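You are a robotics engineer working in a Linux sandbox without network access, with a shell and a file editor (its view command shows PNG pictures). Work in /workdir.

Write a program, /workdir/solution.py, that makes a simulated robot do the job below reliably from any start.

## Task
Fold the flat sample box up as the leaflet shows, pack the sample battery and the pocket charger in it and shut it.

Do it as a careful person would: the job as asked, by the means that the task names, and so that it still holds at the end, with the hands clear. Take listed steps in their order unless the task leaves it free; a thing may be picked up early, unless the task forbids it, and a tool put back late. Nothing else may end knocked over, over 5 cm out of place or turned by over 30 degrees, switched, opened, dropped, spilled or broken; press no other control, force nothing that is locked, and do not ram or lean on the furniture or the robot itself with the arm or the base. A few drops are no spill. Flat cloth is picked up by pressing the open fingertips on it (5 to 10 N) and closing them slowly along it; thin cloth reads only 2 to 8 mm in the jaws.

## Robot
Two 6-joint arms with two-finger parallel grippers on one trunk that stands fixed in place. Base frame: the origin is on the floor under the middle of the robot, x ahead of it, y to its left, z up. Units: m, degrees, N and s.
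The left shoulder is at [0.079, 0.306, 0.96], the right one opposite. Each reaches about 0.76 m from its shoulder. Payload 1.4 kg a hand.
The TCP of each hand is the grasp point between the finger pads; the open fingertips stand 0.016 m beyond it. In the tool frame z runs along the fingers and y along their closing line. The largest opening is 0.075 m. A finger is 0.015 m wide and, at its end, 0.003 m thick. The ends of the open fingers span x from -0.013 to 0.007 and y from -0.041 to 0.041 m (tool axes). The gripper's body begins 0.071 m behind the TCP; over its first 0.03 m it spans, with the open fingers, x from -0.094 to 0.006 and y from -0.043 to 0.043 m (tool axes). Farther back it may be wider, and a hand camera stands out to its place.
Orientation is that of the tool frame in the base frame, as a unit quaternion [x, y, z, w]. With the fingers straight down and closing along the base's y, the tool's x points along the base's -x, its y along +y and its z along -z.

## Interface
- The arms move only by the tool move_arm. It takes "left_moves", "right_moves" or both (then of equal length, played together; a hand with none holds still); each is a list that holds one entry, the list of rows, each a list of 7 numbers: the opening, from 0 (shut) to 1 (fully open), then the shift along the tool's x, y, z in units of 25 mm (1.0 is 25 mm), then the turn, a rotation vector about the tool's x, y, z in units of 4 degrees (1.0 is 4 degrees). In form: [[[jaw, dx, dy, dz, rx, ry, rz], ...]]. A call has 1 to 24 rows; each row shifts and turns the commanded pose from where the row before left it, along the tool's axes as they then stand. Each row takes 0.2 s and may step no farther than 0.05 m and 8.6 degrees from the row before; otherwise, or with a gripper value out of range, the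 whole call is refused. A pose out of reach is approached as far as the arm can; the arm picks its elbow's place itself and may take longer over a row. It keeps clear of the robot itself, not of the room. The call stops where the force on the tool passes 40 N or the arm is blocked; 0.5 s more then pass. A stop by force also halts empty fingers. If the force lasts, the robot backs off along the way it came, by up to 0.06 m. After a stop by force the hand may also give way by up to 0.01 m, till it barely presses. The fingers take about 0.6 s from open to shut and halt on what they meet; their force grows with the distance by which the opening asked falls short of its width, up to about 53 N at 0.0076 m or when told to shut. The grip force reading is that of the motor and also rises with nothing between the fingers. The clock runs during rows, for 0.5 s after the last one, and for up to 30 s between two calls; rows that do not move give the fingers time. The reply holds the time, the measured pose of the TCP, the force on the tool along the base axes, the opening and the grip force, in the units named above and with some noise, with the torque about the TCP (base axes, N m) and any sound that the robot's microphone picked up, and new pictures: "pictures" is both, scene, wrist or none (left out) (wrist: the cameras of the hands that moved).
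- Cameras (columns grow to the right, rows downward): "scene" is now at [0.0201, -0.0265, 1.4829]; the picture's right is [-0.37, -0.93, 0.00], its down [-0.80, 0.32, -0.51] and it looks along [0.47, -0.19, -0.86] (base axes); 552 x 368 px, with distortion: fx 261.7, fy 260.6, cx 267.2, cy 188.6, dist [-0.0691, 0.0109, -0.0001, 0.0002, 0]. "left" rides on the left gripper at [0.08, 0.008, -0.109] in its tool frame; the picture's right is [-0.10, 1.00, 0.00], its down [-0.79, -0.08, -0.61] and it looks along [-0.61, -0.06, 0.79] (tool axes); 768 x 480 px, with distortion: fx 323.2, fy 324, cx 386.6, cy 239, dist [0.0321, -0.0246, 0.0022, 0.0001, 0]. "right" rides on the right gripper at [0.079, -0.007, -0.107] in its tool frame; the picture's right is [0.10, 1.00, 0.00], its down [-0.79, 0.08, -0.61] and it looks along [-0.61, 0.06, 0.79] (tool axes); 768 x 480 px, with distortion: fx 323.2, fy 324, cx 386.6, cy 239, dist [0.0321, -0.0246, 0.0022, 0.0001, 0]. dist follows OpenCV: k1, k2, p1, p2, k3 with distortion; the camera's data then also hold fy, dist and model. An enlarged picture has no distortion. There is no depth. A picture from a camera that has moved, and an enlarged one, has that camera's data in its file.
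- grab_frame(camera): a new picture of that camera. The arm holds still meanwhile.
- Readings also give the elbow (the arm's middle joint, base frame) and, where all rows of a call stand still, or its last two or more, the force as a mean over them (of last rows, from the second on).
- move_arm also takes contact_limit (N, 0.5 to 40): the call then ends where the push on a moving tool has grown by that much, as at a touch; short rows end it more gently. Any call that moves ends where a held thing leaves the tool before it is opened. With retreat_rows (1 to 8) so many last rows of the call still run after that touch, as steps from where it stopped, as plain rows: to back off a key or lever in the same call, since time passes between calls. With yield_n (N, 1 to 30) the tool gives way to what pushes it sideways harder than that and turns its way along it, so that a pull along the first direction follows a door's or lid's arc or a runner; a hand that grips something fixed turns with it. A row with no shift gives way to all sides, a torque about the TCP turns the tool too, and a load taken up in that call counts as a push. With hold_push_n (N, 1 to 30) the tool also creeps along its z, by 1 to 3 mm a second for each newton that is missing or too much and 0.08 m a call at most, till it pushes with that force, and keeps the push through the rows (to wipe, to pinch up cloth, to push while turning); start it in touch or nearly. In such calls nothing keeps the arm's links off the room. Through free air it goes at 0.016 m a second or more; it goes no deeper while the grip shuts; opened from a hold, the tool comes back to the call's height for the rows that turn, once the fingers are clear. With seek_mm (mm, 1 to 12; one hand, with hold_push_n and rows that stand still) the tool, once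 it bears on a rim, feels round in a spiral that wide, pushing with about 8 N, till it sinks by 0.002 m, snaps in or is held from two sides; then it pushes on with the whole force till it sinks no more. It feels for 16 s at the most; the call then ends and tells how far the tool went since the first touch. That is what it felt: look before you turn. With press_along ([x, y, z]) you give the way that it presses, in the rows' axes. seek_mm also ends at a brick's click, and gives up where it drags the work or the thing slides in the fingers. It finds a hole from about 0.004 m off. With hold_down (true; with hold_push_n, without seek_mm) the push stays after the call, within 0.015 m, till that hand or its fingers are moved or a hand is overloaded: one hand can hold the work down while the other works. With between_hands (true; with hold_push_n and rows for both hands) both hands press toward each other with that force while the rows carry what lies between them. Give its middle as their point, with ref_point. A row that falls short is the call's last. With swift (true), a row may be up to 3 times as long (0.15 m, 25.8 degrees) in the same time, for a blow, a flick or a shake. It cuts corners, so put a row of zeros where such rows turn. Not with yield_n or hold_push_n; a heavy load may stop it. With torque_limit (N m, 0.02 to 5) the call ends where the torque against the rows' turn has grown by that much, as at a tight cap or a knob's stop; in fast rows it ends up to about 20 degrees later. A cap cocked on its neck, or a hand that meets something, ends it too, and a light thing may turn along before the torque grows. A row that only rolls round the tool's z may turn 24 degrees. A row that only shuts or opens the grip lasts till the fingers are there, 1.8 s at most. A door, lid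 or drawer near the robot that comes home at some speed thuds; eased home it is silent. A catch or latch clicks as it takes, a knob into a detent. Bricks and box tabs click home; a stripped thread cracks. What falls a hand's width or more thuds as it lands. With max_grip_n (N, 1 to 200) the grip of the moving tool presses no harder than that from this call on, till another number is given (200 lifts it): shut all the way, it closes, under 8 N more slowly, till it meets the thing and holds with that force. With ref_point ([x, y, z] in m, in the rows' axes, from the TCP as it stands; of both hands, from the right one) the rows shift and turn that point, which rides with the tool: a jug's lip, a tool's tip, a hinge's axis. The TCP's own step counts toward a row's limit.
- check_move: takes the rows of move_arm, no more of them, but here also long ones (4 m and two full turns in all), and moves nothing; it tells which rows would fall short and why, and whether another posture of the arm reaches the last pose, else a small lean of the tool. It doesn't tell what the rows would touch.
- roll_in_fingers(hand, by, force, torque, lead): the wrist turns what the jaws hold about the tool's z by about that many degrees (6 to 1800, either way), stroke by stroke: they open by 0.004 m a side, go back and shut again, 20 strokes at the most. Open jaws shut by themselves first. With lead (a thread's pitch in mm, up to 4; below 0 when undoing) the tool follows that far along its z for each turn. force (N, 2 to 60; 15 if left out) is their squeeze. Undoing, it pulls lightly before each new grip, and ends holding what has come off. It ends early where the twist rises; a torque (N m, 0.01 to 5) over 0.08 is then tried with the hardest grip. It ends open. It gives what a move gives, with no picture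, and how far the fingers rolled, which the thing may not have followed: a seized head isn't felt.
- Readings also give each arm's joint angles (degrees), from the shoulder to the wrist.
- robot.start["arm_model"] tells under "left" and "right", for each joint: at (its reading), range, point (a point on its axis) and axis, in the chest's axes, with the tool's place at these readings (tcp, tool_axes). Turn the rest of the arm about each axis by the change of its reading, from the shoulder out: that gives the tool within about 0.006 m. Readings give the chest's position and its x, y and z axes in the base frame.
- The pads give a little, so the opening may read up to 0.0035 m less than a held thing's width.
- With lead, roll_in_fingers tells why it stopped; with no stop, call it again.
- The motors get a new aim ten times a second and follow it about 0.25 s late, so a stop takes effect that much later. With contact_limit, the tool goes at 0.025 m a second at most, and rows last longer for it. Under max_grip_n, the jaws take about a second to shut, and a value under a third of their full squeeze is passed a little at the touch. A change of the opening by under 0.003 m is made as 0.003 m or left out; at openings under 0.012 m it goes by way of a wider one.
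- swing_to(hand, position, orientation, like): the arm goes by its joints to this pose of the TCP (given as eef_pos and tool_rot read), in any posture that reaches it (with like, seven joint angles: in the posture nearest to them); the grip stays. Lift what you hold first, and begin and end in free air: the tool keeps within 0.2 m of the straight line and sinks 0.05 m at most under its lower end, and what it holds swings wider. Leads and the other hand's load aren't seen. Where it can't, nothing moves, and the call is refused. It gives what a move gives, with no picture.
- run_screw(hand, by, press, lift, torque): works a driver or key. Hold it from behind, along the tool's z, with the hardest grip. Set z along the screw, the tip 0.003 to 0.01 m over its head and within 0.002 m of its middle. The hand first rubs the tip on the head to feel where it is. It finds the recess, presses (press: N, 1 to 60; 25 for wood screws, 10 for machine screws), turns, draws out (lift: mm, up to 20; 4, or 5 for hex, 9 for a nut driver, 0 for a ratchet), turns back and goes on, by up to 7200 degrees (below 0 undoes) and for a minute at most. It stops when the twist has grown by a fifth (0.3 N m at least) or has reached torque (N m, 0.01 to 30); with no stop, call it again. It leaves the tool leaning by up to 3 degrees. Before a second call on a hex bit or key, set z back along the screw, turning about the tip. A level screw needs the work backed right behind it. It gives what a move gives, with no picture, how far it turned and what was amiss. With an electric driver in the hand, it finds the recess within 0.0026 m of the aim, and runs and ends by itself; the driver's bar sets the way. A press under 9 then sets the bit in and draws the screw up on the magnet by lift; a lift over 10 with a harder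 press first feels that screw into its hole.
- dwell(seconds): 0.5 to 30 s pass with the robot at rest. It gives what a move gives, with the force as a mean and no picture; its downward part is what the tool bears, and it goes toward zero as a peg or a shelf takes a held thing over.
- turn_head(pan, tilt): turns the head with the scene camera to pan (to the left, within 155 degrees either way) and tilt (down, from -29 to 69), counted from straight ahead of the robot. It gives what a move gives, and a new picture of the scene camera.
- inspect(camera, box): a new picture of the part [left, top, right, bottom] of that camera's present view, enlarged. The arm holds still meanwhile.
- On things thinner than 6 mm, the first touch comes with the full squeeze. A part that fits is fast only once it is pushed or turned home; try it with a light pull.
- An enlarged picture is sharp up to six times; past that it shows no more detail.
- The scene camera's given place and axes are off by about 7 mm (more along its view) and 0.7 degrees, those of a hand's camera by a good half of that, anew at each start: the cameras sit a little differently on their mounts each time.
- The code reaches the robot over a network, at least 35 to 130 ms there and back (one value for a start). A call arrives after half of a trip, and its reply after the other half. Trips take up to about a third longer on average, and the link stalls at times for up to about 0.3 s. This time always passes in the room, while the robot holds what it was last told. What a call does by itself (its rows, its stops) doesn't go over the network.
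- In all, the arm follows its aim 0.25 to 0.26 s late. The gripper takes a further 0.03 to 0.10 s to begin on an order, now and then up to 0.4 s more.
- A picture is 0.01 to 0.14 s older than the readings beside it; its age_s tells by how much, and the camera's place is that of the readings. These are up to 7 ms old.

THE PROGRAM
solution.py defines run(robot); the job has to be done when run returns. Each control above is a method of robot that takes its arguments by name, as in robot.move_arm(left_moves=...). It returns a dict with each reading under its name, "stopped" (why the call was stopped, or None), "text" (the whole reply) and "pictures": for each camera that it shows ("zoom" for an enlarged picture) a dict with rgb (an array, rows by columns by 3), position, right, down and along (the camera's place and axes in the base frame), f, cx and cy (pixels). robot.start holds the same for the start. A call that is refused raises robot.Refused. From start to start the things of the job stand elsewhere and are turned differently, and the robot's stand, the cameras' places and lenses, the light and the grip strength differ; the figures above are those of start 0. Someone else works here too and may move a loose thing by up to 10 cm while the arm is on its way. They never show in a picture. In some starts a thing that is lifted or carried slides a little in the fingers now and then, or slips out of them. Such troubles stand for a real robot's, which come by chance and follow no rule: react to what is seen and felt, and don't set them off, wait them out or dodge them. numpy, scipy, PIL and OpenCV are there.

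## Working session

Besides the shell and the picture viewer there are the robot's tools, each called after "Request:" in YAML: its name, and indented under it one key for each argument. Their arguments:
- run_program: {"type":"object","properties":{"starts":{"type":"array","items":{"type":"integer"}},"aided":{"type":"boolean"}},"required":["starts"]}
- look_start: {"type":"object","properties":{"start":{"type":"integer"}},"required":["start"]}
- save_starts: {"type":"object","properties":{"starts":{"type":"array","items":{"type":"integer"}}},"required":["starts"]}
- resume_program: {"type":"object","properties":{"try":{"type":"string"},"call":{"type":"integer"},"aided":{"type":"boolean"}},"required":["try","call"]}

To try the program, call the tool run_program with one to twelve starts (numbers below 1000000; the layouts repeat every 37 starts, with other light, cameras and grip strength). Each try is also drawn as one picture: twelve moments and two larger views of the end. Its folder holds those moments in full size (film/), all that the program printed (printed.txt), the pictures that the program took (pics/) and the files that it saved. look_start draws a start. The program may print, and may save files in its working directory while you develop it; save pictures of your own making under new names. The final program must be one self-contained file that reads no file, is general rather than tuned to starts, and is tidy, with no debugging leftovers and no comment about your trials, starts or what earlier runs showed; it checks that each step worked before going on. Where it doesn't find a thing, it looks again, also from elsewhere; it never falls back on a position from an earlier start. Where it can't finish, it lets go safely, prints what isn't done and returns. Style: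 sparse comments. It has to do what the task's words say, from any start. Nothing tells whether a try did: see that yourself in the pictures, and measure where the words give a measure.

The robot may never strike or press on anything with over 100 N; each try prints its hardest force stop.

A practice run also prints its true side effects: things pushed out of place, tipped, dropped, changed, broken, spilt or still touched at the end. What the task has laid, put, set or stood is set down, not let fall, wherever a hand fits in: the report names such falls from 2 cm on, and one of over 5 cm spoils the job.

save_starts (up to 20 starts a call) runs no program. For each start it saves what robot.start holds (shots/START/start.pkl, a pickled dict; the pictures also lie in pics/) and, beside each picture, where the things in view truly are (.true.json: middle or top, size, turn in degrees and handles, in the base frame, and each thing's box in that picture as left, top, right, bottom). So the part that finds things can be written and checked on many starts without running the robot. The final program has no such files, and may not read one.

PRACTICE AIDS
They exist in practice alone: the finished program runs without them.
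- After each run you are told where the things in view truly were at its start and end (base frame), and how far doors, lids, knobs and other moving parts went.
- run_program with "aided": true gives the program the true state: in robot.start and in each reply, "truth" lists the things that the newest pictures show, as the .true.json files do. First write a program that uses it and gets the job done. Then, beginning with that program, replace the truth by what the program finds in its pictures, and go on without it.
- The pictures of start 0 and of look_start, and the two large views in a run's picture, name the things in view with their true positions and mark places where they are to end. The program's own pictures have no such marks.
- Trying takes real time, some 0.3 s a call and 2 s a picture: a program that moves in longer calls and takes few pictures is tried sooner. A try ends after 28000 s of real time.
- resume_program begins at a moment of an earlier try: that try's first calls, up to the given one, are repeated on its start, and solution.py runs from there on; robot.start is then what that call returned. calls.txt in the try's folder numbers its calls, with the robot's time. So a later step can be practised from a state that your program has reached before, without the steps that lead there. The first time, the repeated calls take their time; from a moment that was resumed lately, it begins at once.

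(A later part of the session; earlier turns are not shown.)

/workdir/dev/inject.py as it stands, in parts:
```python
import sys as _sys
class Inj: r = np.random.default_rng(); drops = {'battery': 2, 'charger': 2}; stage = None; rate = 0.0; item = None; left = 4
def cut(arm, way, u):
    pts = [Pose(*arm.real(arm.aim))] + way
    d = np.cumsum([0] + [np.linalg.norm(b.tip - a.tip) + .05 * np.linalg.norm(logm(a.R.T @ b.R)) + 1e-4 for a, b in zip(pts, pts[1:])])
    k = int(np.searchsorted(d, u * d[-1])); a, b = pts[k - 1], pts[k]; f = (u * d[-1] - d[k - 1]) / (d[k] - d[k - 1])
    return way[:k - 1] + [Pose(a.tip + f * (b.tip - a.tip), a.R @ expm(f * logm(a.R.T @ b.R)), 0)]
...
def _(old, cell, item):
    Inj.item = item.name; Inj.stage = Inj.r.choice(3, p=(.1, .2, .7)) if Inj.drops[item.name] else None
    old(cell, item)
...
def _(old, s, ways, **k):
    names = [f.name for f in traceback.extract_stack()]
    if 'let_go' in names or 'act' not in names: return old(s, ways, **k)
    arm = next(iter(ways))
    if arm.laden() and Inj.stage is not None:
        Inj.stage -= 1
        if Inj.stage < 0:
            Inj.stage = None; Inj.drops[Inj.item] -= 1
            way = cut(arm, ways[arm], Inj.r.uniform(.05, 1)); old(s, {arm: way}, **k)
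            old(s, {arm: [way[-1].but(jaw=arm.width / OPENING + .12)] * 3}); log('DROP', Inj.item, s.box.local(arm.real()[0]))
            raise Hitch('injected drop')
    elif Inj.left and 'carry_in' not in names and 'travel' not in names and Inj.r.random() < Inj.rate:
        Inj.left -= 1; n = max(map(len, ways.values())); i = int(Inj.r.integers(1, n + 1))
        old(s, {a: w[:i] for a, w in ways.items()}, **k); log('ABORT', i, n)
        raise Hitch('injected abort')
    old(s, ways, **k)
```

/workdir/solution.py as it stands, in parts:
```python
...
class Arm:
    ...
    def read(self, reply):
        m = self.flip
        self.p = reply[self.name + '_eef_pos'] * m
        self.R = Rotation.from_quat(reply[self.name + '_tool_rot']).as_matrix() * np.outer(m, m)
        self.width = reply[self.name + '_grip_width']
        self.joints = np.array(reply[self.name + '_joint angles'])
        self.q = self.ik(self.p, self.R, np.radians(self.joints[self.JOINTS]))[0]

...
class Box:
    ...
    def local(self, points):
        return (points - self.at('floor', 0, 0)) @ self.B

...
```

Request:
resume_program:
  try: "086_start162"
  call: 495
  aided: true

```text
start 162: the program ran to its end; ended at 1346 s after 96 calls; force stops 0; side effects: none; picture: runs/087_start162/film.png
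truly, at the start (base frame, m): flat sample box middle [0.519, -0.069, 0.741], turned 21.0 degrees; sample battery middle [0.531, 0.257, 0.748], turned -15.0 degrees; flat sample box inside top [0.518, -0.067, 0.743], turned 21.0 degrees; pocket charger middle [0.487, -0.346, 0.749], turned -147.0 degrees; flat sample box lid flap middle [0.421, 0.186, 0.741], turned to -0.0 degrees (shut 90.0, open 0.0); flat sample box left lid wing middle [0.354, 0.071, 0.741], turned to 0.0 degrees (shut 90.0, open 0.0); flat sample box left front ear middle [0.444, -0.196, 0.741], turned to -0.0 degrees (shut 90.0, open 0.0); flat sample box lid middle [0.452, 0.105, 0.741], turned to -0.0 degrees (shut 90.0, open 0.0); flat sample box right lid wing middle [0.547, 0.145, 0.741], turned to 0.0 degrees (shut 90.0, open 0.0)
truly, at the end (base frame, m): flat sample box middle [0.408, -0.043, 0.741], turned 0.0 degrees; sample battery middle [0.375, -0.042, 0.751], turned 0.0 degrees; flat sample box inside top [0.408, -0.042, 0.743], turned 0.0 degrees; flat sample box wall top middle [0.408, -0.107, 0.8], turned to 84.2 degrees (shut 90.0, open 0.0)
truly, parts that move: flat sample box lid flap turns from 90 (shut) to 0 (open) degrees: -0 at the start, -17.7 to 115.2 on the way, 84.7 at the end; flat sample box left lid wing turns from 90 (shut) to 0 (open) degrees: 0 at the start, 0 to 151.6 on the way, 89.7 at the end; flat sample box left front ear turns from 90 (shut) to 0 (open) degrees: -0 at the start, -7.1 to 150.9 on the way, 89.6 at the end; flat sample box lid turns from 90 (shut) to 0 (open) degrees: -0 at the start, -0 to 95.1 on the way, 95.1 at the end; flat sample box right lid wing turns from 90 (shut) to 0 (open) degrees: 0 at the start, 0 to 150.5 on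 the way, 89.1 at the end; flat sample box back wall turns from 90 (shut) to 0 (open) degrees: -0 at the start, -0.9 to 90.4 on the way, 88 at the end; flat sample box right back ear turns from 90 (shut) to 0 (open) degrees: 0 at the start, -2.7 to 148.8 on the way, 89.5 at the end; flat sample box left back ear turns from 90 (shut) to 0 (open) degrees: 0 at the start, -7.1 to 150.5 on the way, 89.5 at the end
[]
END box 0.408 -0.043 0 err(1,-7,0.0) S+~90 S-~90 FE+~90 FE-~90 fr~90 top=84 in~98 BE+~92 BE-~92 bk~90 lid~92 flap~62 W+~89 W-~90 591 calls
```

```bash
cd /workdir && cut -c1-150 runs/087_start162/log.txt
```

```text
[495 0s] ===== packing the battery
[503 1166s] find battery [ 0.435  0.019 23.375] F err(19,5,71) z0.768 tilt90
[505 1168s] find charger [  0.488  -0.356 124.5  ]  err(1,-10,2) z0.749 tilt0
[505 1168s] carry_in battery
[507 1172s] topple battery
[517 1190s] see box 0.433 -0.038 -63 err(1,-9,0.5) S+~90 S-~90 FE+~90 FE-~90 fr~90 top~81 in~98 BE+~92 BE-~92 bk~18 lid~27 flap~52 W+~89 W-~90 1s
[520 1190s] find battery [ 0.43  -0.027 24.125] F err(1,-11,0) z0.751 tilt180
[522 1190s] see box 0.433 -0.038 -63 err(2,-9,0.5) S+~90 S-~90 FE+~90 FE-~90 fr~90 top~81 in~98 BE+~92 BE-~92 bk~18 lid~27 flap~52 W+~89 W-~90 1s
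[522 1190s] ===== packing the battery
[524 1190s] carry_in battery
[535 1213s] see box 0.433 -0.038 -63 err(1,-9,0.5) S+~90 S-~90 FE+~90 FE-~90 fr~90 top~81 in~98 BE+~92 BE-~92 bk~18 lid~27 flap~52 W+~89 W-~90 1s
[536 1213s] find battery [ 0.42  -0.018 27.75 ]  err(1,-10,1) z0.751 tilt180
[538 1213s] see box 0.433 -0.038 -63 err(2,-9,0.5) S+~90 S-~90 FE+~90 FE-~90 fr~90 top~81 in~98 BE+~92 BE-~92 bk~18 lid~27 flap~52 W+~89 W-~90 1s
[538 1213s] ===== packing the charger
[539 1213s] carry_in charger
[550 1238s] see box 0.433 -0.038 -63 err(1,-9,0.5) S+~90 S-~90 FE+~90 FE-~90 fr~90 top~81 in~98 BE+~92 BE-~92 bk~18 lid~27 flap~52 W+~89 W-~90 1s
[552 1238s] find charger [ 0.455 -0.078 21.75 ]  err(2,-11,-4) z0.752 tilt0
[553 1238s] see box 0.433 -0.038 -63 err(1,-9,0.5) S+~90 S-~90 FE+~90 FE-~90 fr~90 top~81 in~98 BE+~92 BE-~92 bk~18 lid~27 flap~52 W+~89 W-~90 1s
[553 1238s] ===== tucking the flap in
[553 1238s] move_box [ 0.405 -0.048  0.   ]
[560 1265s] see box 0.407 -0.039 -1 err(1,-9,0.2) S+~90 S-~90 FE+~90 FE-~90 fr~90 top=84 in~98 BE+~92 BE-~92 bk~18 lid=17(est 27) flap=61(est 52) W+~8
[584 1322s] see box 0.408 -0.043 0 err(2,-5,0.0) S+~90 S-~90 FE+~90 FE-~90 fr=90 top=84 in~98 BE+~92 BE-~92 bk~88 lid~84 flap~72 W+~89 W-~90 3s
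[584 1322s] ===== shutting the lid
[591 1346s] see box 0.408 -0.043 0 err(1,-7,0.0) S+~90 S-~90 FE+~90 FE-~90 fr~90 top=84 in~98 BE+~92 BE-~92 bk~90 lid~92 flap~62 W+~89 W-~90 3s
[591 1346s] END 152s real {'turn_head': 3, 'inspect': 11, 'move_arm': 98, 'grab_frame': 2, 'dwell': 22}
```

```bash
cd /workdir && python3 - <<'E'
s=open('dev/inject.py').read()
s=s.replace("Inj.r.choice(3, p=(.1, .2, .7))","2")
s=s.replace("way = cut(arm, ways[arm], Inj.r.uniform(.05, 1));","""ways_ = [cut(arm, ways[arm], u) for u in Inj.r.uniform(.05, 1, 200)]
            def wall(w):
                x, y, z = s.box.local(w[-1].tip); return z > .07 and abs(max(abs(x) - .0865, abs(y) - .063)) < .028
            way = next(filter(wall, ways_), ways_[0]);""")
s=s.replace("drops = {'battery': 2, 'charger': 2}","drops = {'battery': 1, 'charger': 1}")
open('dev/inject2.py','w').write(s)
E
./build "$(cat dev/inject2.py)"; python3 -m py_compile solution.py; tail -32 solution.py | head -30
```

```text
import sys as _sys
class Inj: r = np.random.default_rng(); drops = {'battery': 1, 'charger': 1}; stage = None; rate = 0.0; item = None; left = 4
def cut(arm, way, u):
    pts = [Pose(*arm.real(arm.aim))] + way
    d = np.cumsum([0] + [np.linalg.norm(b.tip - a.tip) + .05 * np.linalg.norm(logm(a.R.T @ b.R)) + 1e-4 for a, b in zip(pts, pts[1:])])
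    k = int(np.searchsorted(d, u * d[-1])); a, b = pts[k - 1], pts[k]; f = (u * d[-1] - d[k - 1]) / (d[k] - d[k - 1])
    return way[:k - 1] + [Pose(a.tip + f * (b.tip - a.tip), a.R @ expm(f * logm(a.R.T @ b.R)), 0)]
@patch(globals(), 'carry_in')
def _(old, cell, item):
    Inj.item = item.name; Inj.stage = 2 if Inj.drops[item.name] else None
    old(cell, item)
@patch(Rig, 'go')
def _(old, s, ways, **k):
    names = [f.name for f in traceback.extract_stack()]
    if 'let_go' in names or 'act' not in names: return old(s, ways, **k)
    arm = next(iter(ways))
    if arm.laden() and Inj.stage is not None:
        Inj.stage -= 1
        if Inj.stage < 0:
            Inj.stage = None; Inj.drops[Inj.item] -= 1
            ways_ = [cut(arm, ways[arm], u) for u in Inj.r.uniform(.05, 1, 200)]
            def wall(w):
                x, y, z = s.box.local(w[-1].tip); return z > .07 and abs(max(abs(x) - .0865, abs(y) - .063)) < .028
            way = next(filter(wall, ways_), ways_[0]); old(s, {arm: way}, **k)
            old(s, {arm: [way[-1].but(jaw=arm.width / OPENING + .12)] * 3}); log('DROP', Inj.item, s.box.local(arm.real()[0]))
            raise Hitch('injected drop')
    elif Inj.left and 'carry_in' not in names and 'travel' not in names and Inj.r.random() < Inj.rate:
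        Inj.left -= 1; n = max(map(len, ways.values())); i = int(Inj.r.integers(1, n + 1))
        old(s, {a: w[:i] for a, w in ways.items()}, **k); log('ABORT', i, n)
```

Request:
run_program:
  starts: [222,223,224,225,226,227,228,229,230,231,232,233]
  aided: true

```text
start 222: the program ran to its end; ended at 1283 s after 596 calls; force stops 0; side effects: none; picture: runs/088_start222/film.png
truly, at the start (base frame, m): flat sample box middle [0.532, -0.199, 0.741], turned 30.0 degrees; sample battery middle [0.548, 0.247, 0.748], turned -120.0 degrees; flat sample box inside top [0.531, -0.197, 0.743], turned 30.0 degrees; pocket charger middle [0.454, -0.44, 0.749], turned -175.0 degrees; flat sample box left front ear middle [0.478, -0.336, 0.741], turned to -0.0 degrees (shut 90.0, open 0.0); flat sample box left side middle [0.431, -0.256, 0.741], turned to -0.0 degrees (shut 90.0, open 0.0); flat sample box lid flap middle [0.397, 0.038, 0.741], turned to -0.0 degrees (shut 90.0, open 0.0)
truly, at the end (base frame, m): flat sample box middle [0.407, -0.026, 0.741], turned -2.0 degrees; sample battery middle [0.371, -0.024, 0.751], turned 180.0 degrees; flat sample box inside top [0.407, -0.024, 0.743], turned -2.0 degrees
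truly, parts that move: flat sample box left front ear turns from 90 (shut) to 0 (open) degrees: -0 at the start, -3.6 to 150.6 on the way, 89.6 at the end; flat sample box left side turns from 90 (shut) to 0 (open) degrees: -0 at the start, -0 to 135.7 on the way, 90.2 at the end; flat sample box lid flap turns from 90 (shut) to 0 (open) degrees: -0 at the start, -17.2 to 113.5 on the way, 87.6 at the end; flat sample box left back ear turns from 90 (shut) to 0 (open) degrees: 0 at the start, -3.6 to 150.8 on the way, 89.5 at the end; flat sample box wall top turns from 90 (shut) to 0 (open) degrees: -0 at the start, -0.1 to 97 on the way, 86.5 at the end; flat sample box inner wall turns from 90 (shut) to 0 (open) degrees: -0 at the start, -0 to 92.8 on the way, 92.7 at the end; flat sample box front wall turns from 90 (shut) to 0 (open) degrees: -0 at the start, -0 to 92.1 on the way, 89.5 at the end; flat sample box lid turns from 90 (shut) to 0 (open) degrees: -0 at the start, -0.1 to 92.2 on the way, 92.2 at the end
Hitch: injected drop
Hitch: injected drop
The box is folded, packed and shut.
END box 0.407 -0.026 -2 err(-7,4,0.1) S+~90 S-~90 FE+~90 FE-~90 fr~90 top~81 in~98 BE+~92 BE-~91 bk~88 lid~92 flap~76 W+~92 W-~89 596 calls

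start 223: the program ran to its end; ended at 1272 s after 569 calls; force stops 0; side effects: none; picture: runs/088_start223/film.png
truly, at the start (base frame, m): flat sample box middle [0.511, -0.093, 0.741], turned -5.0 degrees; sample battery middle [0.401, 0.304, 0.748], turned -94.0 degrees; flat sample box inside top [0.511, -0.091, 0.743], turned -5.0 degrees; pocket charger middle [0.655, -0.461, 0.749], turned 29.0 degrees; flat sample box left back ear middle [0.404, 0.01, 0.741], turned to 0.0 degrees (shut 90.0, open 0.0); flat sample box left lid wing middle [0.425, 0.105, 0.741], turned to 0.0 degrees (shut 90.0, open 0.0); flat sample box left side middle [0.396, -0.082, 0.741], turned to -0.0 degrees (shut 90.0, open 0.0); flat sample box back wall middle [0.52, 0.002, 0.741], turned to -0.0 degrees (shut 90.0, open 0.0); flat sample box lid middle [0.528, 0.092, 0.741], turned to -0.0 degrees (shut 90.0, open 0.0); flat sample box left front ear middle [0.387, -0.175, 0.741], turned to -0.0 degrees (shut 90.0, open 0.0); flat sample box lid flap middle [0.536, 0.178, 0.741], turned to -0.0 degrees (shut 90.0, open 0.0); flat sample box front wall middle [0.502, -0.189, 0.741], turned to -0.0 degrees (shut 90.0, open 0.0); flat sample box wall top middle [0.499, -0.221, 0.741], turned to -0.0 degrees (shut 90.0, open 0.0); flat sample box right lid wing middle [0.631, 0.086, 0.741], turned to 0.0 degrees (shut 90.0, open 0.0); flat sample box right back ear middle [0.634, -0.012, 0.741], turned to 0.0 degrees (shut 90.0, open 0.0); flat sample box inner wall middle [0.496, -0.253, 0.741], turned to -0.0 degrees (shut 90.0, open 0.0)
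truly, at the end (base frame, m): flat sample box middle [0.397, -0.055, 0.741], turned -13.0 degrees; sample battery middle [0.362, -0.044, 0.751], turned 167.0 degrees; flat sample box inside top [0.397, -0.053, 0.743], turned -13.0 degrees; flat sample box wall top middle [0.382, -0.117, 0.8], turned to 86.8 degrees (shut 90.0, open 0.0); flat sample box front wall middle [0.381, -0.12, 0.771], turned to 89.5 degrees (shut 90.0, open 0.0); flat sample box left front ear middle [0.326, -0.103, 0.771], turned to 89.6 degrees (shut 90.0, open 0.0); flat sample box inner wall middle [0.383, -0.113, 0.771], turned to 92.9 degrees (shut 90.0, open 0.0)
truly, parts that move: flat sample box left back ear turns from 90 (shut) to 0 (open) degrees: 0 at the start, -4 to 150.7 on the way, 89.4 at the end; flat sample box left lid wing turns from 90 (shut) to 0 (open) degrees: 0 at the start, 0 to 151.1 on the way, 89.4 at the end; flat sample box left side turns from 90 (shut) to 0 (open) degrees: -0 at the start, -0.6 to 136 on the way, 89.4 at the end; flat sample box back wall turns from 90 (shut) to 0 (open) degrees: -0 at the start, -0.2 to 90.4 on the way, 87.9 at the end; flat sample box lid turns from 90 (shut) to 0 (open) degrees: -0 at the start, -0.1 to 93.1 on the way, 93.1 at the end; flat sample box left front ear turns from 90 (shut) to 0 (open) degrees: -0 at the start, -4 to 151.2 on the way, 89.6 at the end; flat sample box lid flap turns from 90 (shut) to 0 (open) degrees: -0 at the start, -13.7 to 115.9 on the way, 86.4 at the end; flat sample box front wall turns from 90 (shut) to 0 (open) degrees: -0 at the start, -0 to 91.5 on the way, 89.5 at the end
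Hitch: injected drop
Hitch: stopped in row 8 (right hand): the held thing left the tool; the commanded pose is now the measured one
The box is folded, packed and shut.
END box 0.397 -0.055 -13 err(6,5,-0.8) S+~90 S-~90 FE+~90 FE-=90 fr=90 top=87(est 81) in=93(est 98) BE+~92 BE-~84 bk~90 lid~90 flap~70 W+~90 W-~89 569 calls

start 224: the program ran to its end; ended at 92 s after 95 calls; force stops 0; side effects: none; picture: runs/088_start224/film.png
truly, at the start (base frame, m): flat sample box middle [0.42, 0.002, 0.741], turned -169.0 degrees; sample battery middle [0.42, 0.459, 0.748], turned -46.0 degrees; flat sample box inside top [0.42, 0.001, 0.743], turned -169.0 degrees; pocket charger middle [0.31, -0.4, 0.749], turned -129.0 degrees; flat sample box inner wall middle [0.388, 0.159, 0.741], turned to -0.0 degrees (shut 90.0, open 0.0); flat sample box wall top middle [0.395, 0.128, 0.741], turned to -0.0 degrees (shut 90.0, open 0.0); flat sample box front wall middle [0.401, 0.096, 0.741], turned to -0.0 degrees (shut 90.0, open 0.0); flat sample box right front ear middle [0.288, 0.071, 0.741], turned to -0.0 degrees (shut 90.0, open 0.0); flat sample box right back ear middle [0.325, -0.111, 0.741], turned to 0.0 degrees (shut 90.0, open 0.0); flat sample box right lid wing middle [0.356, -0.204, 0.741], turned to 0.0 degrees (shut 90.0, open 0.0); flat sample box left front ear middle [0.515, 0.116, 0.741], turned to -0.0 degrees (shut 90.0, open 0.0); flat sample box right side middle [0.306, -0.02, 0.741], turned to -0.0 degrees (shut 90.0, open 0.0); flat sample box back wall middle [0.439, -0.092, 0.741], turned to -0.0 degrees (shut 90.0, open 0.0); flat sample box lid middle [0.456, -0.18, 0.741], turned to -0.0 degrees (shut 90.0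, open 0.0); flat sample box left side middle [0.533, 0.025, 0.741], turned to -0.0 degrees (shut 90.0, open 0.0); flat sample box lid flap middle [0.473, -0.264, 0.741], turned to -0.0 degrees (shut 90.0, open 0.0)
truly, at the end (base frame, m): flat sample box middle [0.42, 0.002, 0.741], turned -169.0 degrees; sample battery middle [0.42, 0.459, 0.748], turned -46.0 degrees; flat sample box inside top [0.42, 0.001, 0.743], turned -169.0 degrees; pocket charger middle [0.31, -0.4, 0.749], turned -129.0 degrees; flat sample box right lid wing middle [0.356, -0.204, 0.741], turned to 0.0 degrees (shut 90.0, open 0.0); flat sample box lid flap middle [0.473, -0.264, 0.741], turned to -0.0 degrees (shut 90.0, open 0.0); flat sample box inner wall middle [0.388, 0.159, 0.741], turned to -0.0 degrees (shut 90.0, open 0.0); flat sample box lid middle [0.456, -0.18, 0.741], turned to -0.0 degrees (shut 90.0, open 0.0)
truly, parts that move: flat sample box inner wall turns from 90 (shut) to 0 (open) degrees: -0 at the start, -0 to -0 on the way, -0 at the end; flat sample box wall top turns from 90 (shut) to 0 (open) degrees: -0 at the start, -0 to -0 on the way, -0 at the end; flat sample box front wall turns from 90 (shut) to 0 (open) degrees: -0 at the start, -0 to -0 on the way, -0 at the end; flat sample box right front ear turns from 90 (shut) to 0 (open) degrees: -0 at the start, -0 to -0 on the way, -0 at the end; flat sample box right back ear turns from 90 (shut) to 0 (open) degrees: 0 at the start, 0 to 0 on the way, 0 at the end; flat sample box right lid wing turns from 90 (shut) to 0 (open) degrees: 0 at the start, 0 to 0 on the way, 0 at the end; flat sample box left front ear turns from 90 (shut) to 0 (open) degrees: -0 at the start, -0 to -0 on the way, -0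 at the end; flat sample box right side turns from 90 (shut) to 0 (open) degrees: -0 at the start, -0 to -0 on the way, -0 at the end
Hitch: the box is not to be seen
Hitch: the box is not to be seen
Hitch: the box is not to be seen
Not done: all of the job.
END box 0.420 -0.002 -11 err(-0,6,1.2)  95 calls

start 225: the program ran to its end; ended at 1194 s after 549 calls; force stops 0; side effects: sb charger was dropped, not set down; picture: runs/088_start225/film.png
truly, at the start (base frame, m): flat sample box middle [0.373, -0.08, 0.741], turned -1.0 degrees; sample battery middle [0.371, 0.278, 0.748], turned -133.0 degrees; flat sample box inside top [0.373, -0.078, 0.743], turned -1.0 degrees; pocket charger middle [0.439, -0.416, 0.749], turned 152.0 degrees; flat sample box left back ear middle [0.26, 0.015, 0.741], turned to 0.0 degrees (shut 90.0, open 0.0); flat sample box wall top middle [0.371, -0.208, 0.741], turned to -0.0 degrees (shut 90.0, open 0.0); flat sample box inner wall middle [0.37, -0.24, 0.741], turned to -0.0 degrees (shut 90.0, open 0.0); flat sample box front wall middle [0.372, -0.176, 0.741], turned to -0.0 degrees (shut 90.0, open 0.0); flat sample box left lid wing middle [0.274, 0.111, 0.741], turned to 0.0 degrees (shut 90.0, open 0.0); flat sample box left front ear middle [0.256, -0.17, 0.741], turned to -0.0 degrees (shut 90.0, open 0.0); flat sample box back wall middle [0.375, 0.016, 0.741], turned to -0.0 degrees (shut 90.0, open 0.0); flat sample box left side middle [0.258, -0.078, 0.741], turned to -0.0 degrees (shut 90.0, open 0.0); flat sample box lid middle [0.377, 0.106, 0.741], turned to -0.0 degrees (shut 90.0, open 0.0); flat sample box right front ear middle [0.487, -0.175, 0.741], turned to -0.0 degrees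 (shut 90.0, open 0.0); flat sample box lid flap middle [0.379, 0.192, 0.741], turned to -0.0 degrees (shut 90.0, open 0.0); flat sample box right side middle [0.489, -0.082, 0.741], turned to -0.0 degrees (shut 90.0, open 0.0)
truly, at the end (base frame, m): flat sample box middle [0.411, -0.054, 0.741], turned -12.0 degrees; sample battery middle [0.379, -0.043, 0.751], turned -12.0 degrees; flat sample box inside top [0.412, -0.052, 0.743], turned -12.0 degrees; pocket charger middle [0.414, -0.48, 0.762], turned 82.0 degrees; flat sample box lid flap middle [0.455, 0.155, 0.861], turned to 62.1 degrees (shut 90.0, open 0.0); flat sample box left lid wing middle [0.364, 0.118, 0.818], turned to 90.1 degrees (shut 90.0, open 0.0); flat sample box wall top middle [0.398, -0.116, 0.8], turned to 80.4 degrees (shut 90.0, open 0.0); flat sample box front wall middle [0.397, -0.119, 0.771], turned to 89.6 degrees (shut 90.0, open 0.0)
truly, parts that move: flat sample box left back ear turns from 90 (shut) to 0 (open) degrees: 0 at the start, -2.5 to 150.4 on the way, 89.4 at the end; flat sample box wall top turns from 90 (shut) to 0 (open) degrees: -0 at the start, -0.1 to 95.7 on the way, 80.4 at the end; flat sample box inner wall turns from 90 (shut) to 0 (open) degrees: -0 at the start, -0 to 110.5 on the way, 98.8 at the end; flat sample box front wall turns from 90 (shut) to 0 (open) degrees: -0 at the start, -0 to 91 on the way, 89.6 at the end; flat sample box left lid wing turns from 90 (shut) to 0 (open) degrees: 0 at the start, 0 to 151.4 on the way, 90.1 at the end; flat sample box left front ear turns from 90 (shut) to 0 (open) degrees: -0 at the start, -2.5 to 150.9 on the way, 89.6 at the end; flat sample box back wall turns from 90 (shut) to 0 (open)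 degrees: -0 at the start, -0.4 to 74 on the way, 19.7 at the end; flat sample box left side turns from 90 (shut) to 0 (open) degrees: -0 at the start, -0 to 135.4 on the way, 88.7 at the end
Hitch: stopped in row 8 (left hand): the held thing left the tool; the commanded pose is now the measured one
Hitch: injected drop
Hitch: injected drop
Not done: packing the charger, tucking the flap in, shutting the lid.
END box 0.411 -0.054 -12 err(-8,4,-0.9) S+~90 S-~90 FE+~90 FE-~90 fr=90 top=80 in~98 BE+~92 BE-~85 bk~17 lid~26 flap=62(est 54) W+~90 W-=90 549 calls

start 226: the program ran to its end; ended at 1279 s after 584 calls; force stops 0; side effects: sample battery was let fall 5 cm into its place; picture: runs/088_start226/film.png
truly, at the start (base frame, m): flat sample box middle [0.418, -0.02, 0.741], turned 13.0 degrees; sample battery middle [0.515, 0.367, 0.748], turned -46.0 degrees; flat sample box inside top [0.418, -0.018, 0.743], turned 13.0 degrees; pocket charger middle [0.6, -0.266, 0.749], turned 122.0 degrees; flat sample box lid flap middle [0.354, 0.245, 0.741], turned to -0.0 degrees (shut 90.0, open 0.0); flat sample box left front ear middle [0.327, -0.137, 0.741], turned to -0.0 degrees (shut 90.0, open 0.0); flat sample box inner wall middle [0.455, -0.176, 0.741], turned to -0.0 degrees (shut 90.0, open 0.0); flat sample box lid middle [0.374, 0.161, 0.741], turned to -0.0 degrees (shut 90.0, open 0.0); flat sample box left lid wing middle [0.273, 0.14, 0.741], turned to 0.0 degrees (shut 90.0, open 0.0); flat sample box wall top middle [0.448, -0.145, 0.741], turned to -0.0 degrees (shut 90.0, open 0.0)
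truly, at the end (base frame, m): flat sample box middle [0.417, -0.043, 0.741], turned -1.0 degrees; sample battery middle [0.382, -0.038, 0.751], turned 0.0 degrees; flat sample box inside top [0.417, -0.041, 0.743], turned -1.0 degrees; pocket charger middle [0.453, -0.038, 0.752], turned 179.0 degrees; flat sample box left front ear middle [0.359, -0.106, 0.771], turned to 89.6 degrees (shut 90.0, open 0.0); flat sample box wall top middle [0.416, -0.106, 0.8], turned to 82.8 degrees (shut 90.0, open 0.0); flat sample box front wall middle [0.416, -0.11, 0.771], turned to 89.6 degrees (shut 90.0, open 0.0)
truly, parts that move: flat sample box lid flap turns from 90 (shut) to 0 (open) degrees: -0 at the start, -17.5 to 113.6 on the way, 87.8 at the end; flat sample box left front ear turns from 90 (shut) to 0 (open) degrees: -0 at the start, -4.3 to 150.2 on the way, 89.6 at the end; flat sample box inner wall turns from 90 (shut) to 0 (open) degrees: -0 at the start, -0 to 96.6 on the way, 96.5 at the end; flat sample box lid turns from 90 (shut) to 0 (open) degrees: -0 at the start, -0 to 92 on the way, 92 at the end; flat sample box left lid wing turns from 90 (shut) to 0 (open) degrees: 0 at the start, 0 to 151.4 on the way, 89.6 at the end; flat sample box wall top turns from 90 (shut) to 0 (open) degrees: -0 at the start, -0.1 to 96.6 on the way, 82.8 at the end; flat sample box back wall turns from 90 (shut) to 0 (open) degrees: -0 at the start, -1 to 90.4 on the way, 87.8 at the end; flat sample box left back ear turns from 90 (shut) to 0 (open) degrees: 0 at the start, -4.3 to 149.9 on the way, 89.4 at the end
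Hitch: injected drop
Hitch: row 18 (row 18: the arm would meet the other arm; short by 0.011 m and 1.0 degrees)
Hitch: injected drop
The box is folded, packed and shut.
END box 0.417 -0.043 -1 err(-12,-11,0.4) S+~90 S-~90 FE+~90 FE-=90 fr=90 top=83 in~98 BE+~92 BE-~84 bk~87 lid~93 flap~90 W+~89 W-~90 584 calls

start 227: the program ran to its end; ended at 1183 s after 544 calls; force stops 0; side effects: none; picture: runs/088_start227/film.png
truly, at the start (base frame, m): flat sample box middle [0.386, -0.048, 0.741], turned 0.0 degrees; sample battery middle [0.291, 0.3, 0.748], turned 130.0 degrees; flat sample box inside top [0.386, -0.047, 0.743], turned 0.0 degrees; pocket charger middle [0.467, -0.303, 0.749], turned -81.0 degrees; flat sample box left lid wing middle [0.282, 0.141, 0.741], turned to 0.0 degrees (shut 90.0, open 0.0); flat sample box lid middle [0.386, 0.138, 0.741], turned to -0.0 degrees (shut 90.0, open 0.0); flat sample box left back ear middle [0.27, 0.044, 0.741], turned to 0.0 degrees (shut 90.0, open 0.0); flat sample box back wall middle [0.386, 0.047, 0.741], turned to -0.0 degrees (shut 90.0, open 0.0); flat sample box lid flap middle [0.386, 0.224, 0.741], turned to -0.0 degrees (shut 90.0, open 0.0); flat sample box right lid wing middle [0.489, 0.141, 0.741], turned to 0.0 degrees (shut 90.0, open 0.0); flat sample box left side middle [0.27, -0.049, 0.741], turned to -0.0 degrees (shut 90.0, open 0.0); flat sample box right back ear middle [0.501, 0.044, 0.741], turned to 0.0 degrees (shut 90.0, open 0.0); flat sample box right side middle [0.502, -0.048, 0.741], turned to -0.0 degrees (shut 90.0, open 0.0); flat sample box left front ear middle [0.271, -0.141, 0.741], turned to -0.0 degrees (shut 90.0, open 0.0); flat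 sample box front wall middle [0.386, -0.144, 0.741], turned to -0.0 degrees (shut 90.0, open 0.0); flat sample box wall top middle [0.386, -0.177, 0.741], turned to -0.0 degrees (shut 90.0, open 0.0)
truly, at the end (base frame, m): flat sample box middle [0.41, -0.051, 0.741], turned -12.0 degrees; sample battery middle [0.377, -0.036, 0.751], turned 168.0 degrees; flat sample box wall top middle [0.397, -0.113, 0.8], turned to 81.5 degrees (shut 90.0, open 0.0)
truly, parts that move: flat sample box left lid wing turns from 90 (shut) to 0 (open) degrees: 0 at the start, 0 to 150.7 on the way, 89.3 at the end; flat sample box lid turns from 90 (shut) to 0 (open) degrees: -0 at the start, -0 to 92 on the way, 92 at the end; flat sample box left back ear turns from 90 (shut) to 0 (open) degrees: 0 at the start, -1.9 to 151.1 on the way, 89.4 at the end; flat sample box back wall turns from 90 (shut) to 0 (open) degrees: -0 at the start, -0.1 to 90.4 on the way, 87.8 at the end; flat sample box lid flap turns from 90 (shut) to 0 (open) degrees: -0 at the start, -15.9 to 116.5 on the way, 87.8 at the end; flat sample box right lid wing turns from 90 (shut) to 0 (open) degrees: 0 at the start, 0 to 150.6 on the way, 89.1 at the end; flat sample box left side turns from 90 (shut) to 0 (open) degrees: -0 at the start, -0 to 134.8 on the way, 89.6 at the end; flat sample box right back ear turns from 90 (shut) to 0 (open) degrees: 0 at the start, -1.9 to 140.8 on the way, 89.4 at the end
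Hitch: injected drop
Hitch: injected drop
The box is folded, packed and shut.
END box 0.410 -0.051 -12 err(-4,1,-1.1) S+~90 S-~90 FE+~90 FE-~90 fr~90 top=82 in~98 BE+~81 BE-~92 bk~87 lid~93 flap~105 W+~91 W-~89 544 calls

start 228: the program ran to its end; ended at 1309 s after 609 calls; force stops 0; side effects: none; picture: runs/088_start228/film.png
truly, at the start (base frame, m): flat sample box middle [0.488, -0.009, 0.741], turned -170.0 degrees; sample battery middle [0.393, 0.303, 0.748], turned -175.0 degrees; flat sample box inside top [0.488, -0.01, 0.743], turned -170.0 degrees; pocket charger middle [0.435, -0.411, 0.749], turned -16.0 degrees; flat sample box right back ear middle [0.39, -0.12, 0.741], turned to 0.0 degrees (shut 90.0, open 0.0); flat sample box right lid wing middle [0.419, -0.213, 0.741], turned to 0.0 degrees (shut 90.0, open 0.0); flat sample box right side middle [0.374, -0.029, 0.741], turned to -0.0 degrees (shut 90.0, open 0.0); flat sample box right front ear middle [0.358, 0.063, 0.741], turned to -0.0 degrees (shut 90.0, open 0.0); flat sample box back wall middle [0.505, -0.103, 0.741], turned to -0.0 degrees (shut 90.0, open 0.0); flat sample box lid middle [0.52, -0.192, 0.741], turned to -0.0 degrees (shut 90.0, open 0.0); flat sample box inner wall middle [0.46, 0.149, 0.741], turned to -0.0 degrees (shut 90.0, open 0.0); flat sample box wall top middle [0.466, 0.118, 0.741], turned to -0.0 degrees (shut 90.0, open 0.0); flat sample box front wall middle [0.472, 0.086, 0.741], turned to -0.0 degrees (shut 90.0, open 0.0); flat sample box lid flap middle [0.535, -0.277, 0.741], turned to -0.0 degrees (shut 90.0, open 0.0); flat sample box left lid wing middle [0.623, -0.177, 0.741], turned to 0.0 degrees (shut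 90.0, open 0.0); flat sample box left back ear middle [0.618, -0.08, 0.741], turned to 0.0 degrees (shut 90.0, open 0.0)
truly, at the end (base frame, m): flat sample box middle [0.401, 0.041, 0.741], turned 179.0 degrees; sample battery middle [0.366, 0.037, 0.751], turned 179.0 degrees; flat sample box inside top [0.401, 0.039, 0.743], turned 179.0 degrees; pocket charger middle [0.438, 0.028, 0.752], turned 179.0 degrees; flat sample box wall top middle [0.402, 0.104, 0.8], turned to 82.8 degrees (shut 90.0, open 0.0); flat sample box front wall middle [0.402, 0.108, 0.771], turned to 89.6 degrees (shut 90.0, open 0.0)
truly, parts that move: flat sample box right back ear turns from 90 (shut) to 0 (open) degrees: 0 at the start, -7.4 to 151.7 on the way, 89.5 at the end; flat sample box right lid wing turns from 90 (shut) to 0 (open) degrees: 0 at the start, 0 to 149.8 on the way, 88.9 at the end; flat sample box right side turns from 90 (shut) to 0 (open) degrees: -0 at the start, -0 to 138 on the way, 91.1 at the end; flat sample box right front ear turns from 90 (shut) to 0 (open) degrees: -0 at the start, -7.4 to 151.5 on the way, 89.6 at the end; flat sample box back wall turns from 90 (shut) to 0 (open) degrees: -0 at the start, -0.6 to 90.4 on the way, 87.8 at the end; flat sample box lid turns from 90 (shut) to 0 (open) degrees: -0 at the start, -0 to 92 on the way, 92 at the end; flat sample box inner wall turns from 90 (shut) to 0 (open) degrees: -0 at the start, -0 to 96.9 on the way, 96.5 at the end; flat sample box wall top turns from 90 (shut) to 0 (open) degrees: -0 at the start, -0.1 to 97.2 on the way, 82.8 at the end
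Hitch: injected drop
Hitch: injected drop
The box is folded, packed and shut.
END box 0.401 -0.041 1 err(-3,-10,-0.8) S+~90 S-~90 FE+~90 FE-~90 fr=90 top=83 in~98 BE+~90 BE-~94 bk~87 lid~93 flap~73 W+~90 W-~89 609 calls

start 229: the program ran to its end; ended at 1314 s after 605 calls; force stops 0; side effects: sb battery was dropped, not set down; sample battery was let fall 7 cm into its place; picture: runs/088_start229/film.png
truly, at the start (base frame, m): flat sample box middle [0.476, -0.158, 0.741], turned 18.0 degrees; sample battery middle [0.533, 0.313, 0.748], turned 27.0 degrees; flat sample box inside top [0.476, -0.157, 0.743], turned 18.0 degrees; pocket charger middle [0.429, -0.445, 0.749], turned -9.0 degrees; flat sample box left front ear middle [0.395, -0.282, 0.741], turned to -0.0 degrees (shut 90.0, open 0.0); flat sample box left side middle [0.366, -0.194, 0.741], turned to -0.0 degrees (shut 90.0, open 0.0); flat sample box front wall middle [0.506, -0.249, 0.741], turned to -0.0 degrees (shut 90.0, open 0.0); flat sample box wall top middle [0.516, -0.28, 0.741], turned to -0.0 degrees (shut 90.0, open 0.0); flat sample box inner wall middle [0.525, -0.311, 0.741], turned to -0.0 degrees (shut 90.0, open 0.0); flat sample box left back ear middle [0.338, -0.105, 0.741], turned to 0.0 degrees (shut 90.0, open 0.0); flat sample box back wall middle [0.447, -0.067, 0.741], turned to -0.0 degrees (shut 90.0, open 0.0); flat sample box right front ear middle [0.615, -0.211, 0.741], turned to -0.0 degrees (shut 90.0, open 0.0); flat sample box right side middle [0.586, -0.123, 0.741], turned to -0.0 degrees (shut 90.0, open 0.0); flat sample box left lid wing middle [0.32, -0.01, 0.741], turned to 0.0 degrees (shut 90.0, open 0.0);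 flat sample box lid middle [0.419, 0.019, 0.741], turned to -0.0 degrees (shut 90.0, open 0.0); flat sample box right back ear middle [0.558, -0.035, 0.741], turned to 0.0 degrees (shut 90.0, open 0.0)
truly, at the end (base frame, m): flat sample box middle [0.397, -0.041, 0.741], turned 22.0 degrees; sample battery middle [0.36, -0.056, 0.751], turned -158.0 degrees; flat sample box inside top [0.397, -0.04, 0.743], turned 22.0 degrees; pocket charger middle [0.444, -0.06, 0.752], turned 112.0 degrees; flat sample box lid flap middle [0.316, 0.164, 0.854], turned to 61.4 degrees (shut 90.0, open 0.0); flat sample box right lid wing middle [0.414, 0.141, 0.814], turned to 89.5 degrees (shut 90.0, open 0.0); flat sample box lid middle [0.334, 0.119, 0.795], turned to 16.4 degrees (shut 90.0, open 0.0); flat sample box left lid wing middle [0.261, 0.08, 0.814], turned to 89.2 degrees (shut 90.0, open 0.0)
truly, parts that move: flat sample box left front ear turns from 90 (shut) to 0 (open) degrees: -0 at the start, -4.1 to 150.1 on the way, 89.6 at the end; flat sample box left side turns from 90 (shut) to 0 (open) degrees: -0 at the start, -0 to 136.3 on the way, 89.4 at the end; flat sample box front wall turns from 90 (shut) to 0 (open) degrees: -0 at the start, -0 to 90.9 on the way, 89.5 at the end; flat sample box wall top turns from 90 (shut) to 0 (open) degrees: -0 at the start, -0.1 to 97.3 on the way, 90.1 at the end; flat sample box inner wall turns from 90 (shut) to 0 (open) degrees: -0 at the start, -0 to 96.3 on the way, 89.2 at the end; flat sample box left back ear turns from 90 (shut) to 0 (open) degrees: 0 at the start, -4.1 to 151.2 on the way, 85.3 at the end; flat sample box back wall turns from 90 (shut) to 0 (open) degrees: -0 at the start, -0.7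 to 75.3 on the way, 18.3 at the end; flat sample box right front ear turns from 90 (shut) to 0 (open) degrees: -0 at the start, -3 to 150.7 on the way, 89.6 at the end
Hitch: injected drop
Hitch: injected drop
Hitch: the charger is not in the hand
Hitch: the charger is not in the hand
Hitch: the charger is not in the hand
Not done: packing the charger, tucking the flap in, shutting the lid.
END box 0.397 -0.041 22 err(-2,5,1.0) S+~90 S-~90 FE+~90 FE-=90 fr~90 top~81 in~98 BE+~92 BE-~93 bk~20 lid=16(est 21) flap=61 W+=90 W-=89 605 calls

start 230: the program ran to its end; ended at 1346 s after 668 calls; force stops 0; side effects: none; picture: runs/088_start230/film.png
truly, at the start (base frame, m): flat sample box middle [0.402, -0.079, 0.741], turned 153.0 degrees; sample battery middle [0.294, 0.304, 0.748], turned 36.0 degrees; flat sample box inside top [0.401, -0.08, 0.743], turned 153.0 degrees; pocket charger middle [0.379, -0.41, 0.749], turned -65.0 degrees; flat sample box right front ear middle [0.342, 0.057, 0.741], turned to -0.0 degrees (shut 90.0, open 0.0); flat sample box back wall middle [0.358, -0.164, 0.741], turned to -0.0 degrees (shut 90.0, open 0.0); flat sample box lid middle [0.316, -0.244, 0.741], turned to -0.0 degrees (shut 90.0, open 0.0); flat sample box left lid wing middle [0.407, -0.294, 0.741], turned to 0.0 degrees (shut 90.0, open 0.0); flat sample box right side middle [0.299, -0.026, 0.741], turned to -0.0 degrees (shut 90.0, open 0.0); flat sample box right lid wing middle [0.223, -0.2, 0.741], turned to 0.0 degrees (shut 90.0, open 0.0); flat sample box left back ear middle [0.462, -0.214, 0.741], turned to 0.0 degrees (shut 90.0, open 0.0); flat sample box right back ear middle [0.257, -0.108, 0.741], turned to 0.0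 degrees (shut 90.0, open 0.0); flat sample box lid flap middle [0.277, -0.321, 0.741], turned to -0.0 degrees (shut 90.0, open 0.0); flat sample box wall top middle [0.461, 0.035, 0.741], turned to -0.0 degrees (shut 90.0, open 0.0); flat sample box front wall middle [0.446, 0.006, 0.741], turned to -0.0 degrees (shut 90.0, open 0.0); flat sample box inner wall middle [0.475, 0.064, 0.741], turned to -0.0 degrees (shut 90.0, open 0.0)
truly, at the end (base frame, m): flat sample box middle [0.398, 0.056, 0.741], turned 177.0 degrees; sample battery middle [0.369, 0.05, 0.751], turned -4.0 degrees; flat sample box inside top [0.398, 0.054, 0.743], turned 177.0 degrees; pocket charger middle [0.335, 0.048, 0.764], turned 176.0 degrees; flat sample box lid flap middle [0.385, -0.156, 0.864], turned to 61.7 degrees (shut 90.0, open 0.0); flat sample box right lid wing middle [0.307, -0.096, 0.821], turned to 89.4 degrees (shut 90.0, open 0.0); flat sample box lid middle [0.388, -0.112, 0.802], turned to 15.0 degrees (shut 90.0, open 0.0); flat sample box right front ear middle [0.345, 0.123, 0.771], turned to 89.6 degrees (shut 90.0, open 0.0); flat sample box wall top middle [0.402, 0.119, 0.8], turned to 80.6 degrees (shut 90.0, open 0.0)
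truly, parts that move: flat sample box right front ear turns from 90 (shut) to 0 (open) degrees: -0 at the start, -3.7 to 151.5 on the way, 89.6 at the end; flat sample box back wall turns from 90 (shut) to 0 (open) degrees: -0 at the start, -1 to 76.4 on the way, 23.1 at the end; flat sample box lid turns from 90 (shut) to 0 (open) degrees: -0 at the start, -0 to 34.7 on the way, 15 at the end; flat sample box left lid wing turns from 90 (shut) to 0 (open) degrees: 0 at the start, 0 to 151.2 on the way, 89.9 at the end; flat sample box right side turns from 90 (shut) to 0 (open) degrees: -0 at the start, -0 to 136.3 on the way, 89.1 at the end; flat sample box right lid wing turns from 90 (shut) to 0 (open) degrees: 0 at the start, 0 to 150.2 on the way, 89.4 at the end; flat sample box left back ear turns from 90 (shut) to 0 (open) degrees: 0 at the start, -1.9 to 149 on the way, 88.3 at the end; flat sample box right back ear turns from 90 (shut) to 0 (open) degrees: 0 at the start, -3.7 to 151.1 on the way, 89.7 at the end
Hitch: injected drop
Hitch: injected drop
Hitch: the charger has moved
Hitch: a pose is out of reach
Hitch: row 7 (row 7: the arm would meet the robot's body; short by 0.004 m and 1.0 degrees)
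Hitch: row 7 (row 7: the arm would meet the robot's body; short by 0.004 m and 1.0 degrees)
Not done: packing the charger, tucking the flap in, shutting the lid.
END box 0.398 -0.056 3 err(2,10,0.8) S+~90 S-~90 FE+~90 FE-=90 fr~90 top=81 in~98 BE+~88 BE-~92 bk~25 lid=15 flap=62(est 54) W+~89 W-=89 668 calls

start 231: the program ran to its end; ended at 1294 s after 693 calls; force stops 0; side effects: sb charger was dropped, not set down; pocket charger was let fall 6 cm into its place; picture: runs/088_start231/film.png
truly, at the start (base frame, m): flat sample box middle [0.43, 0.001, 0.741], turned 123.0 degrees; sample battery middle [0.462, 0.294, 0.748], turned -111.0 degrees; flat sample box inside top [0.429, 0.0, 0.743], turned 123.0 degrees; pocket charger middle [0.545, -0.33, 0.749], turned -55.0 degrees; flat sample box lid middle [0.274, -0.101, 0.741], turned to -0.0 degrees (shut 90.0, open 0.0); flat sample box left lid wing middle [0.328, -0.189, 0.741], turned to 0.0 degrees (shut 90.0, open 0.0); flat sample box right front ear middle [0.444, 0.148, 0.741], turned to -0.0 degrees (shut 90.0, open 0.0); flat sample box back wall middle [0.35, -0.051, 0.741], turned to -0.0 degrees (shut 90.0, open 0.0); flat sample box right side middle [0.367, 0.098, 0.741], turned to 0.0 degrees (shut 90.0, open 0.0); flat sample box left back ear middle [0.415, -0.146, 0.741], turned to 0.0 degrees (shut 90.0, open 0.0); flat sample box lid flap middle [0.202, -0.148, 0.741], turned to -0.0 degrees (shut 90.0, open 0.0); flat sample box right lid wing middle [0.215, -0.016, 0.741], turned to 0.0 degrees (shut 90.0, open 0.0); flat sample box right back ear middle [0.289, 0.047, 0.741], turned to 0.0 degrees (shut 90.0, open 0.0); flat sample box left side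 middle [0.493, -0.096, 0.741], turned to -0.0 degrees (shut 90.0, open 0.0); flat sample box front wall middle [0.51, 0.053, 0.741], turned to -0.0 degrees (shut 90.0, open 0.0); flat sample box wall top middle [0.537, 0.071, 0.741], turned to -0.0 degrees (shut 90.0, open 0.0)
truly, at the end (base frame, m): flat sample box middle [0.404, 0.053, 0.741], turned -179.0 degrees; sample battery middle [0.368, 0.05, 0.751], turned -179.0 degrees; flat sample box inside top [0.404, 0.051, 0.743], turned -179.0 degrees; pocket charger middle [0.377, 0.043, 0.769], turned -21.0 degrees; flat sample box lid flap middle [0.408, -0.156, 0.868], turned to 61.3 degrees (shut 90.0, open 0.0); flat sample box right lid wing middle [0.325, -0.105, 0.823], turned to 89.7 degrees (shut 90.0, open 0.0); flat sample box lid middle [0.408, -0.114, 0.805], turned to 16.0 degrees (shut 90.0, open 0.0); flat sample box wall top middle [0.403, 0.116, 0.8], turned to 82.9 degrees (shut 90.0, open 0.0)
truly, parts that move: flat sample box lid turns from 90 (shut) to 0 (open) degrees: -0 at the start, -0 to 35.1 on the way, 16 at the end; flat sample box left lid wing turns from 90 (shut) to 0 (open) degrees: 0 at the start, 0 to 151.3 on the way, 90 at the end; flat sample box right front ear turns from 90 (shut) to 0 (open) degrees: -0 at the start, -12 to 151 on the way, 89.6 at the end; flat sample box back wall turns from 90 (shut) to 0 (open) degrees: -0 at the start, -0.1 to 74.9 on the way, 24 at the end; flat sample box right side turns from 90 (shut) to 0 (open) degrees: 0 at the start, 0 to 140.6 on the way, 90.5 at the end; flat sample box left back ear turns from 90 (shut) to 0 (open) degrees: 0 at the start, -3.3 to 150.6 on the way, 89.3 at the end; flat sample box lid flap turns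 from 90 (shut) to 0 (open) degrees: -0 at the start, -16.6 to 104.7 on the way, 61.3 at the end; flat sample box right lid wing turns from 90 (shut) to 0 (open) degrees: 0 at the start, 0 to 150.8 on the way, 89.7 at the end
Hitch: injected drop
Hitch: injected drop
Hitch: the charger has moved
Hitch: the charger is not to be seen
Hitch: the charger is not to be seen
Hitch: the charger is not to be seen
Hitch: the charger is not to be seen
Not done: packing the charger, tucking the flap in, shutting the lid.
END box 0.404 -0.053 -1 err(-7,7,1.0) S+~90 S-~90 FE+~90 FE-~90 fr~90 top=83 in~98 BE+~92 BE-~93 bk~24 lid=16 flap=61 W+~92 W-=90 693 calls

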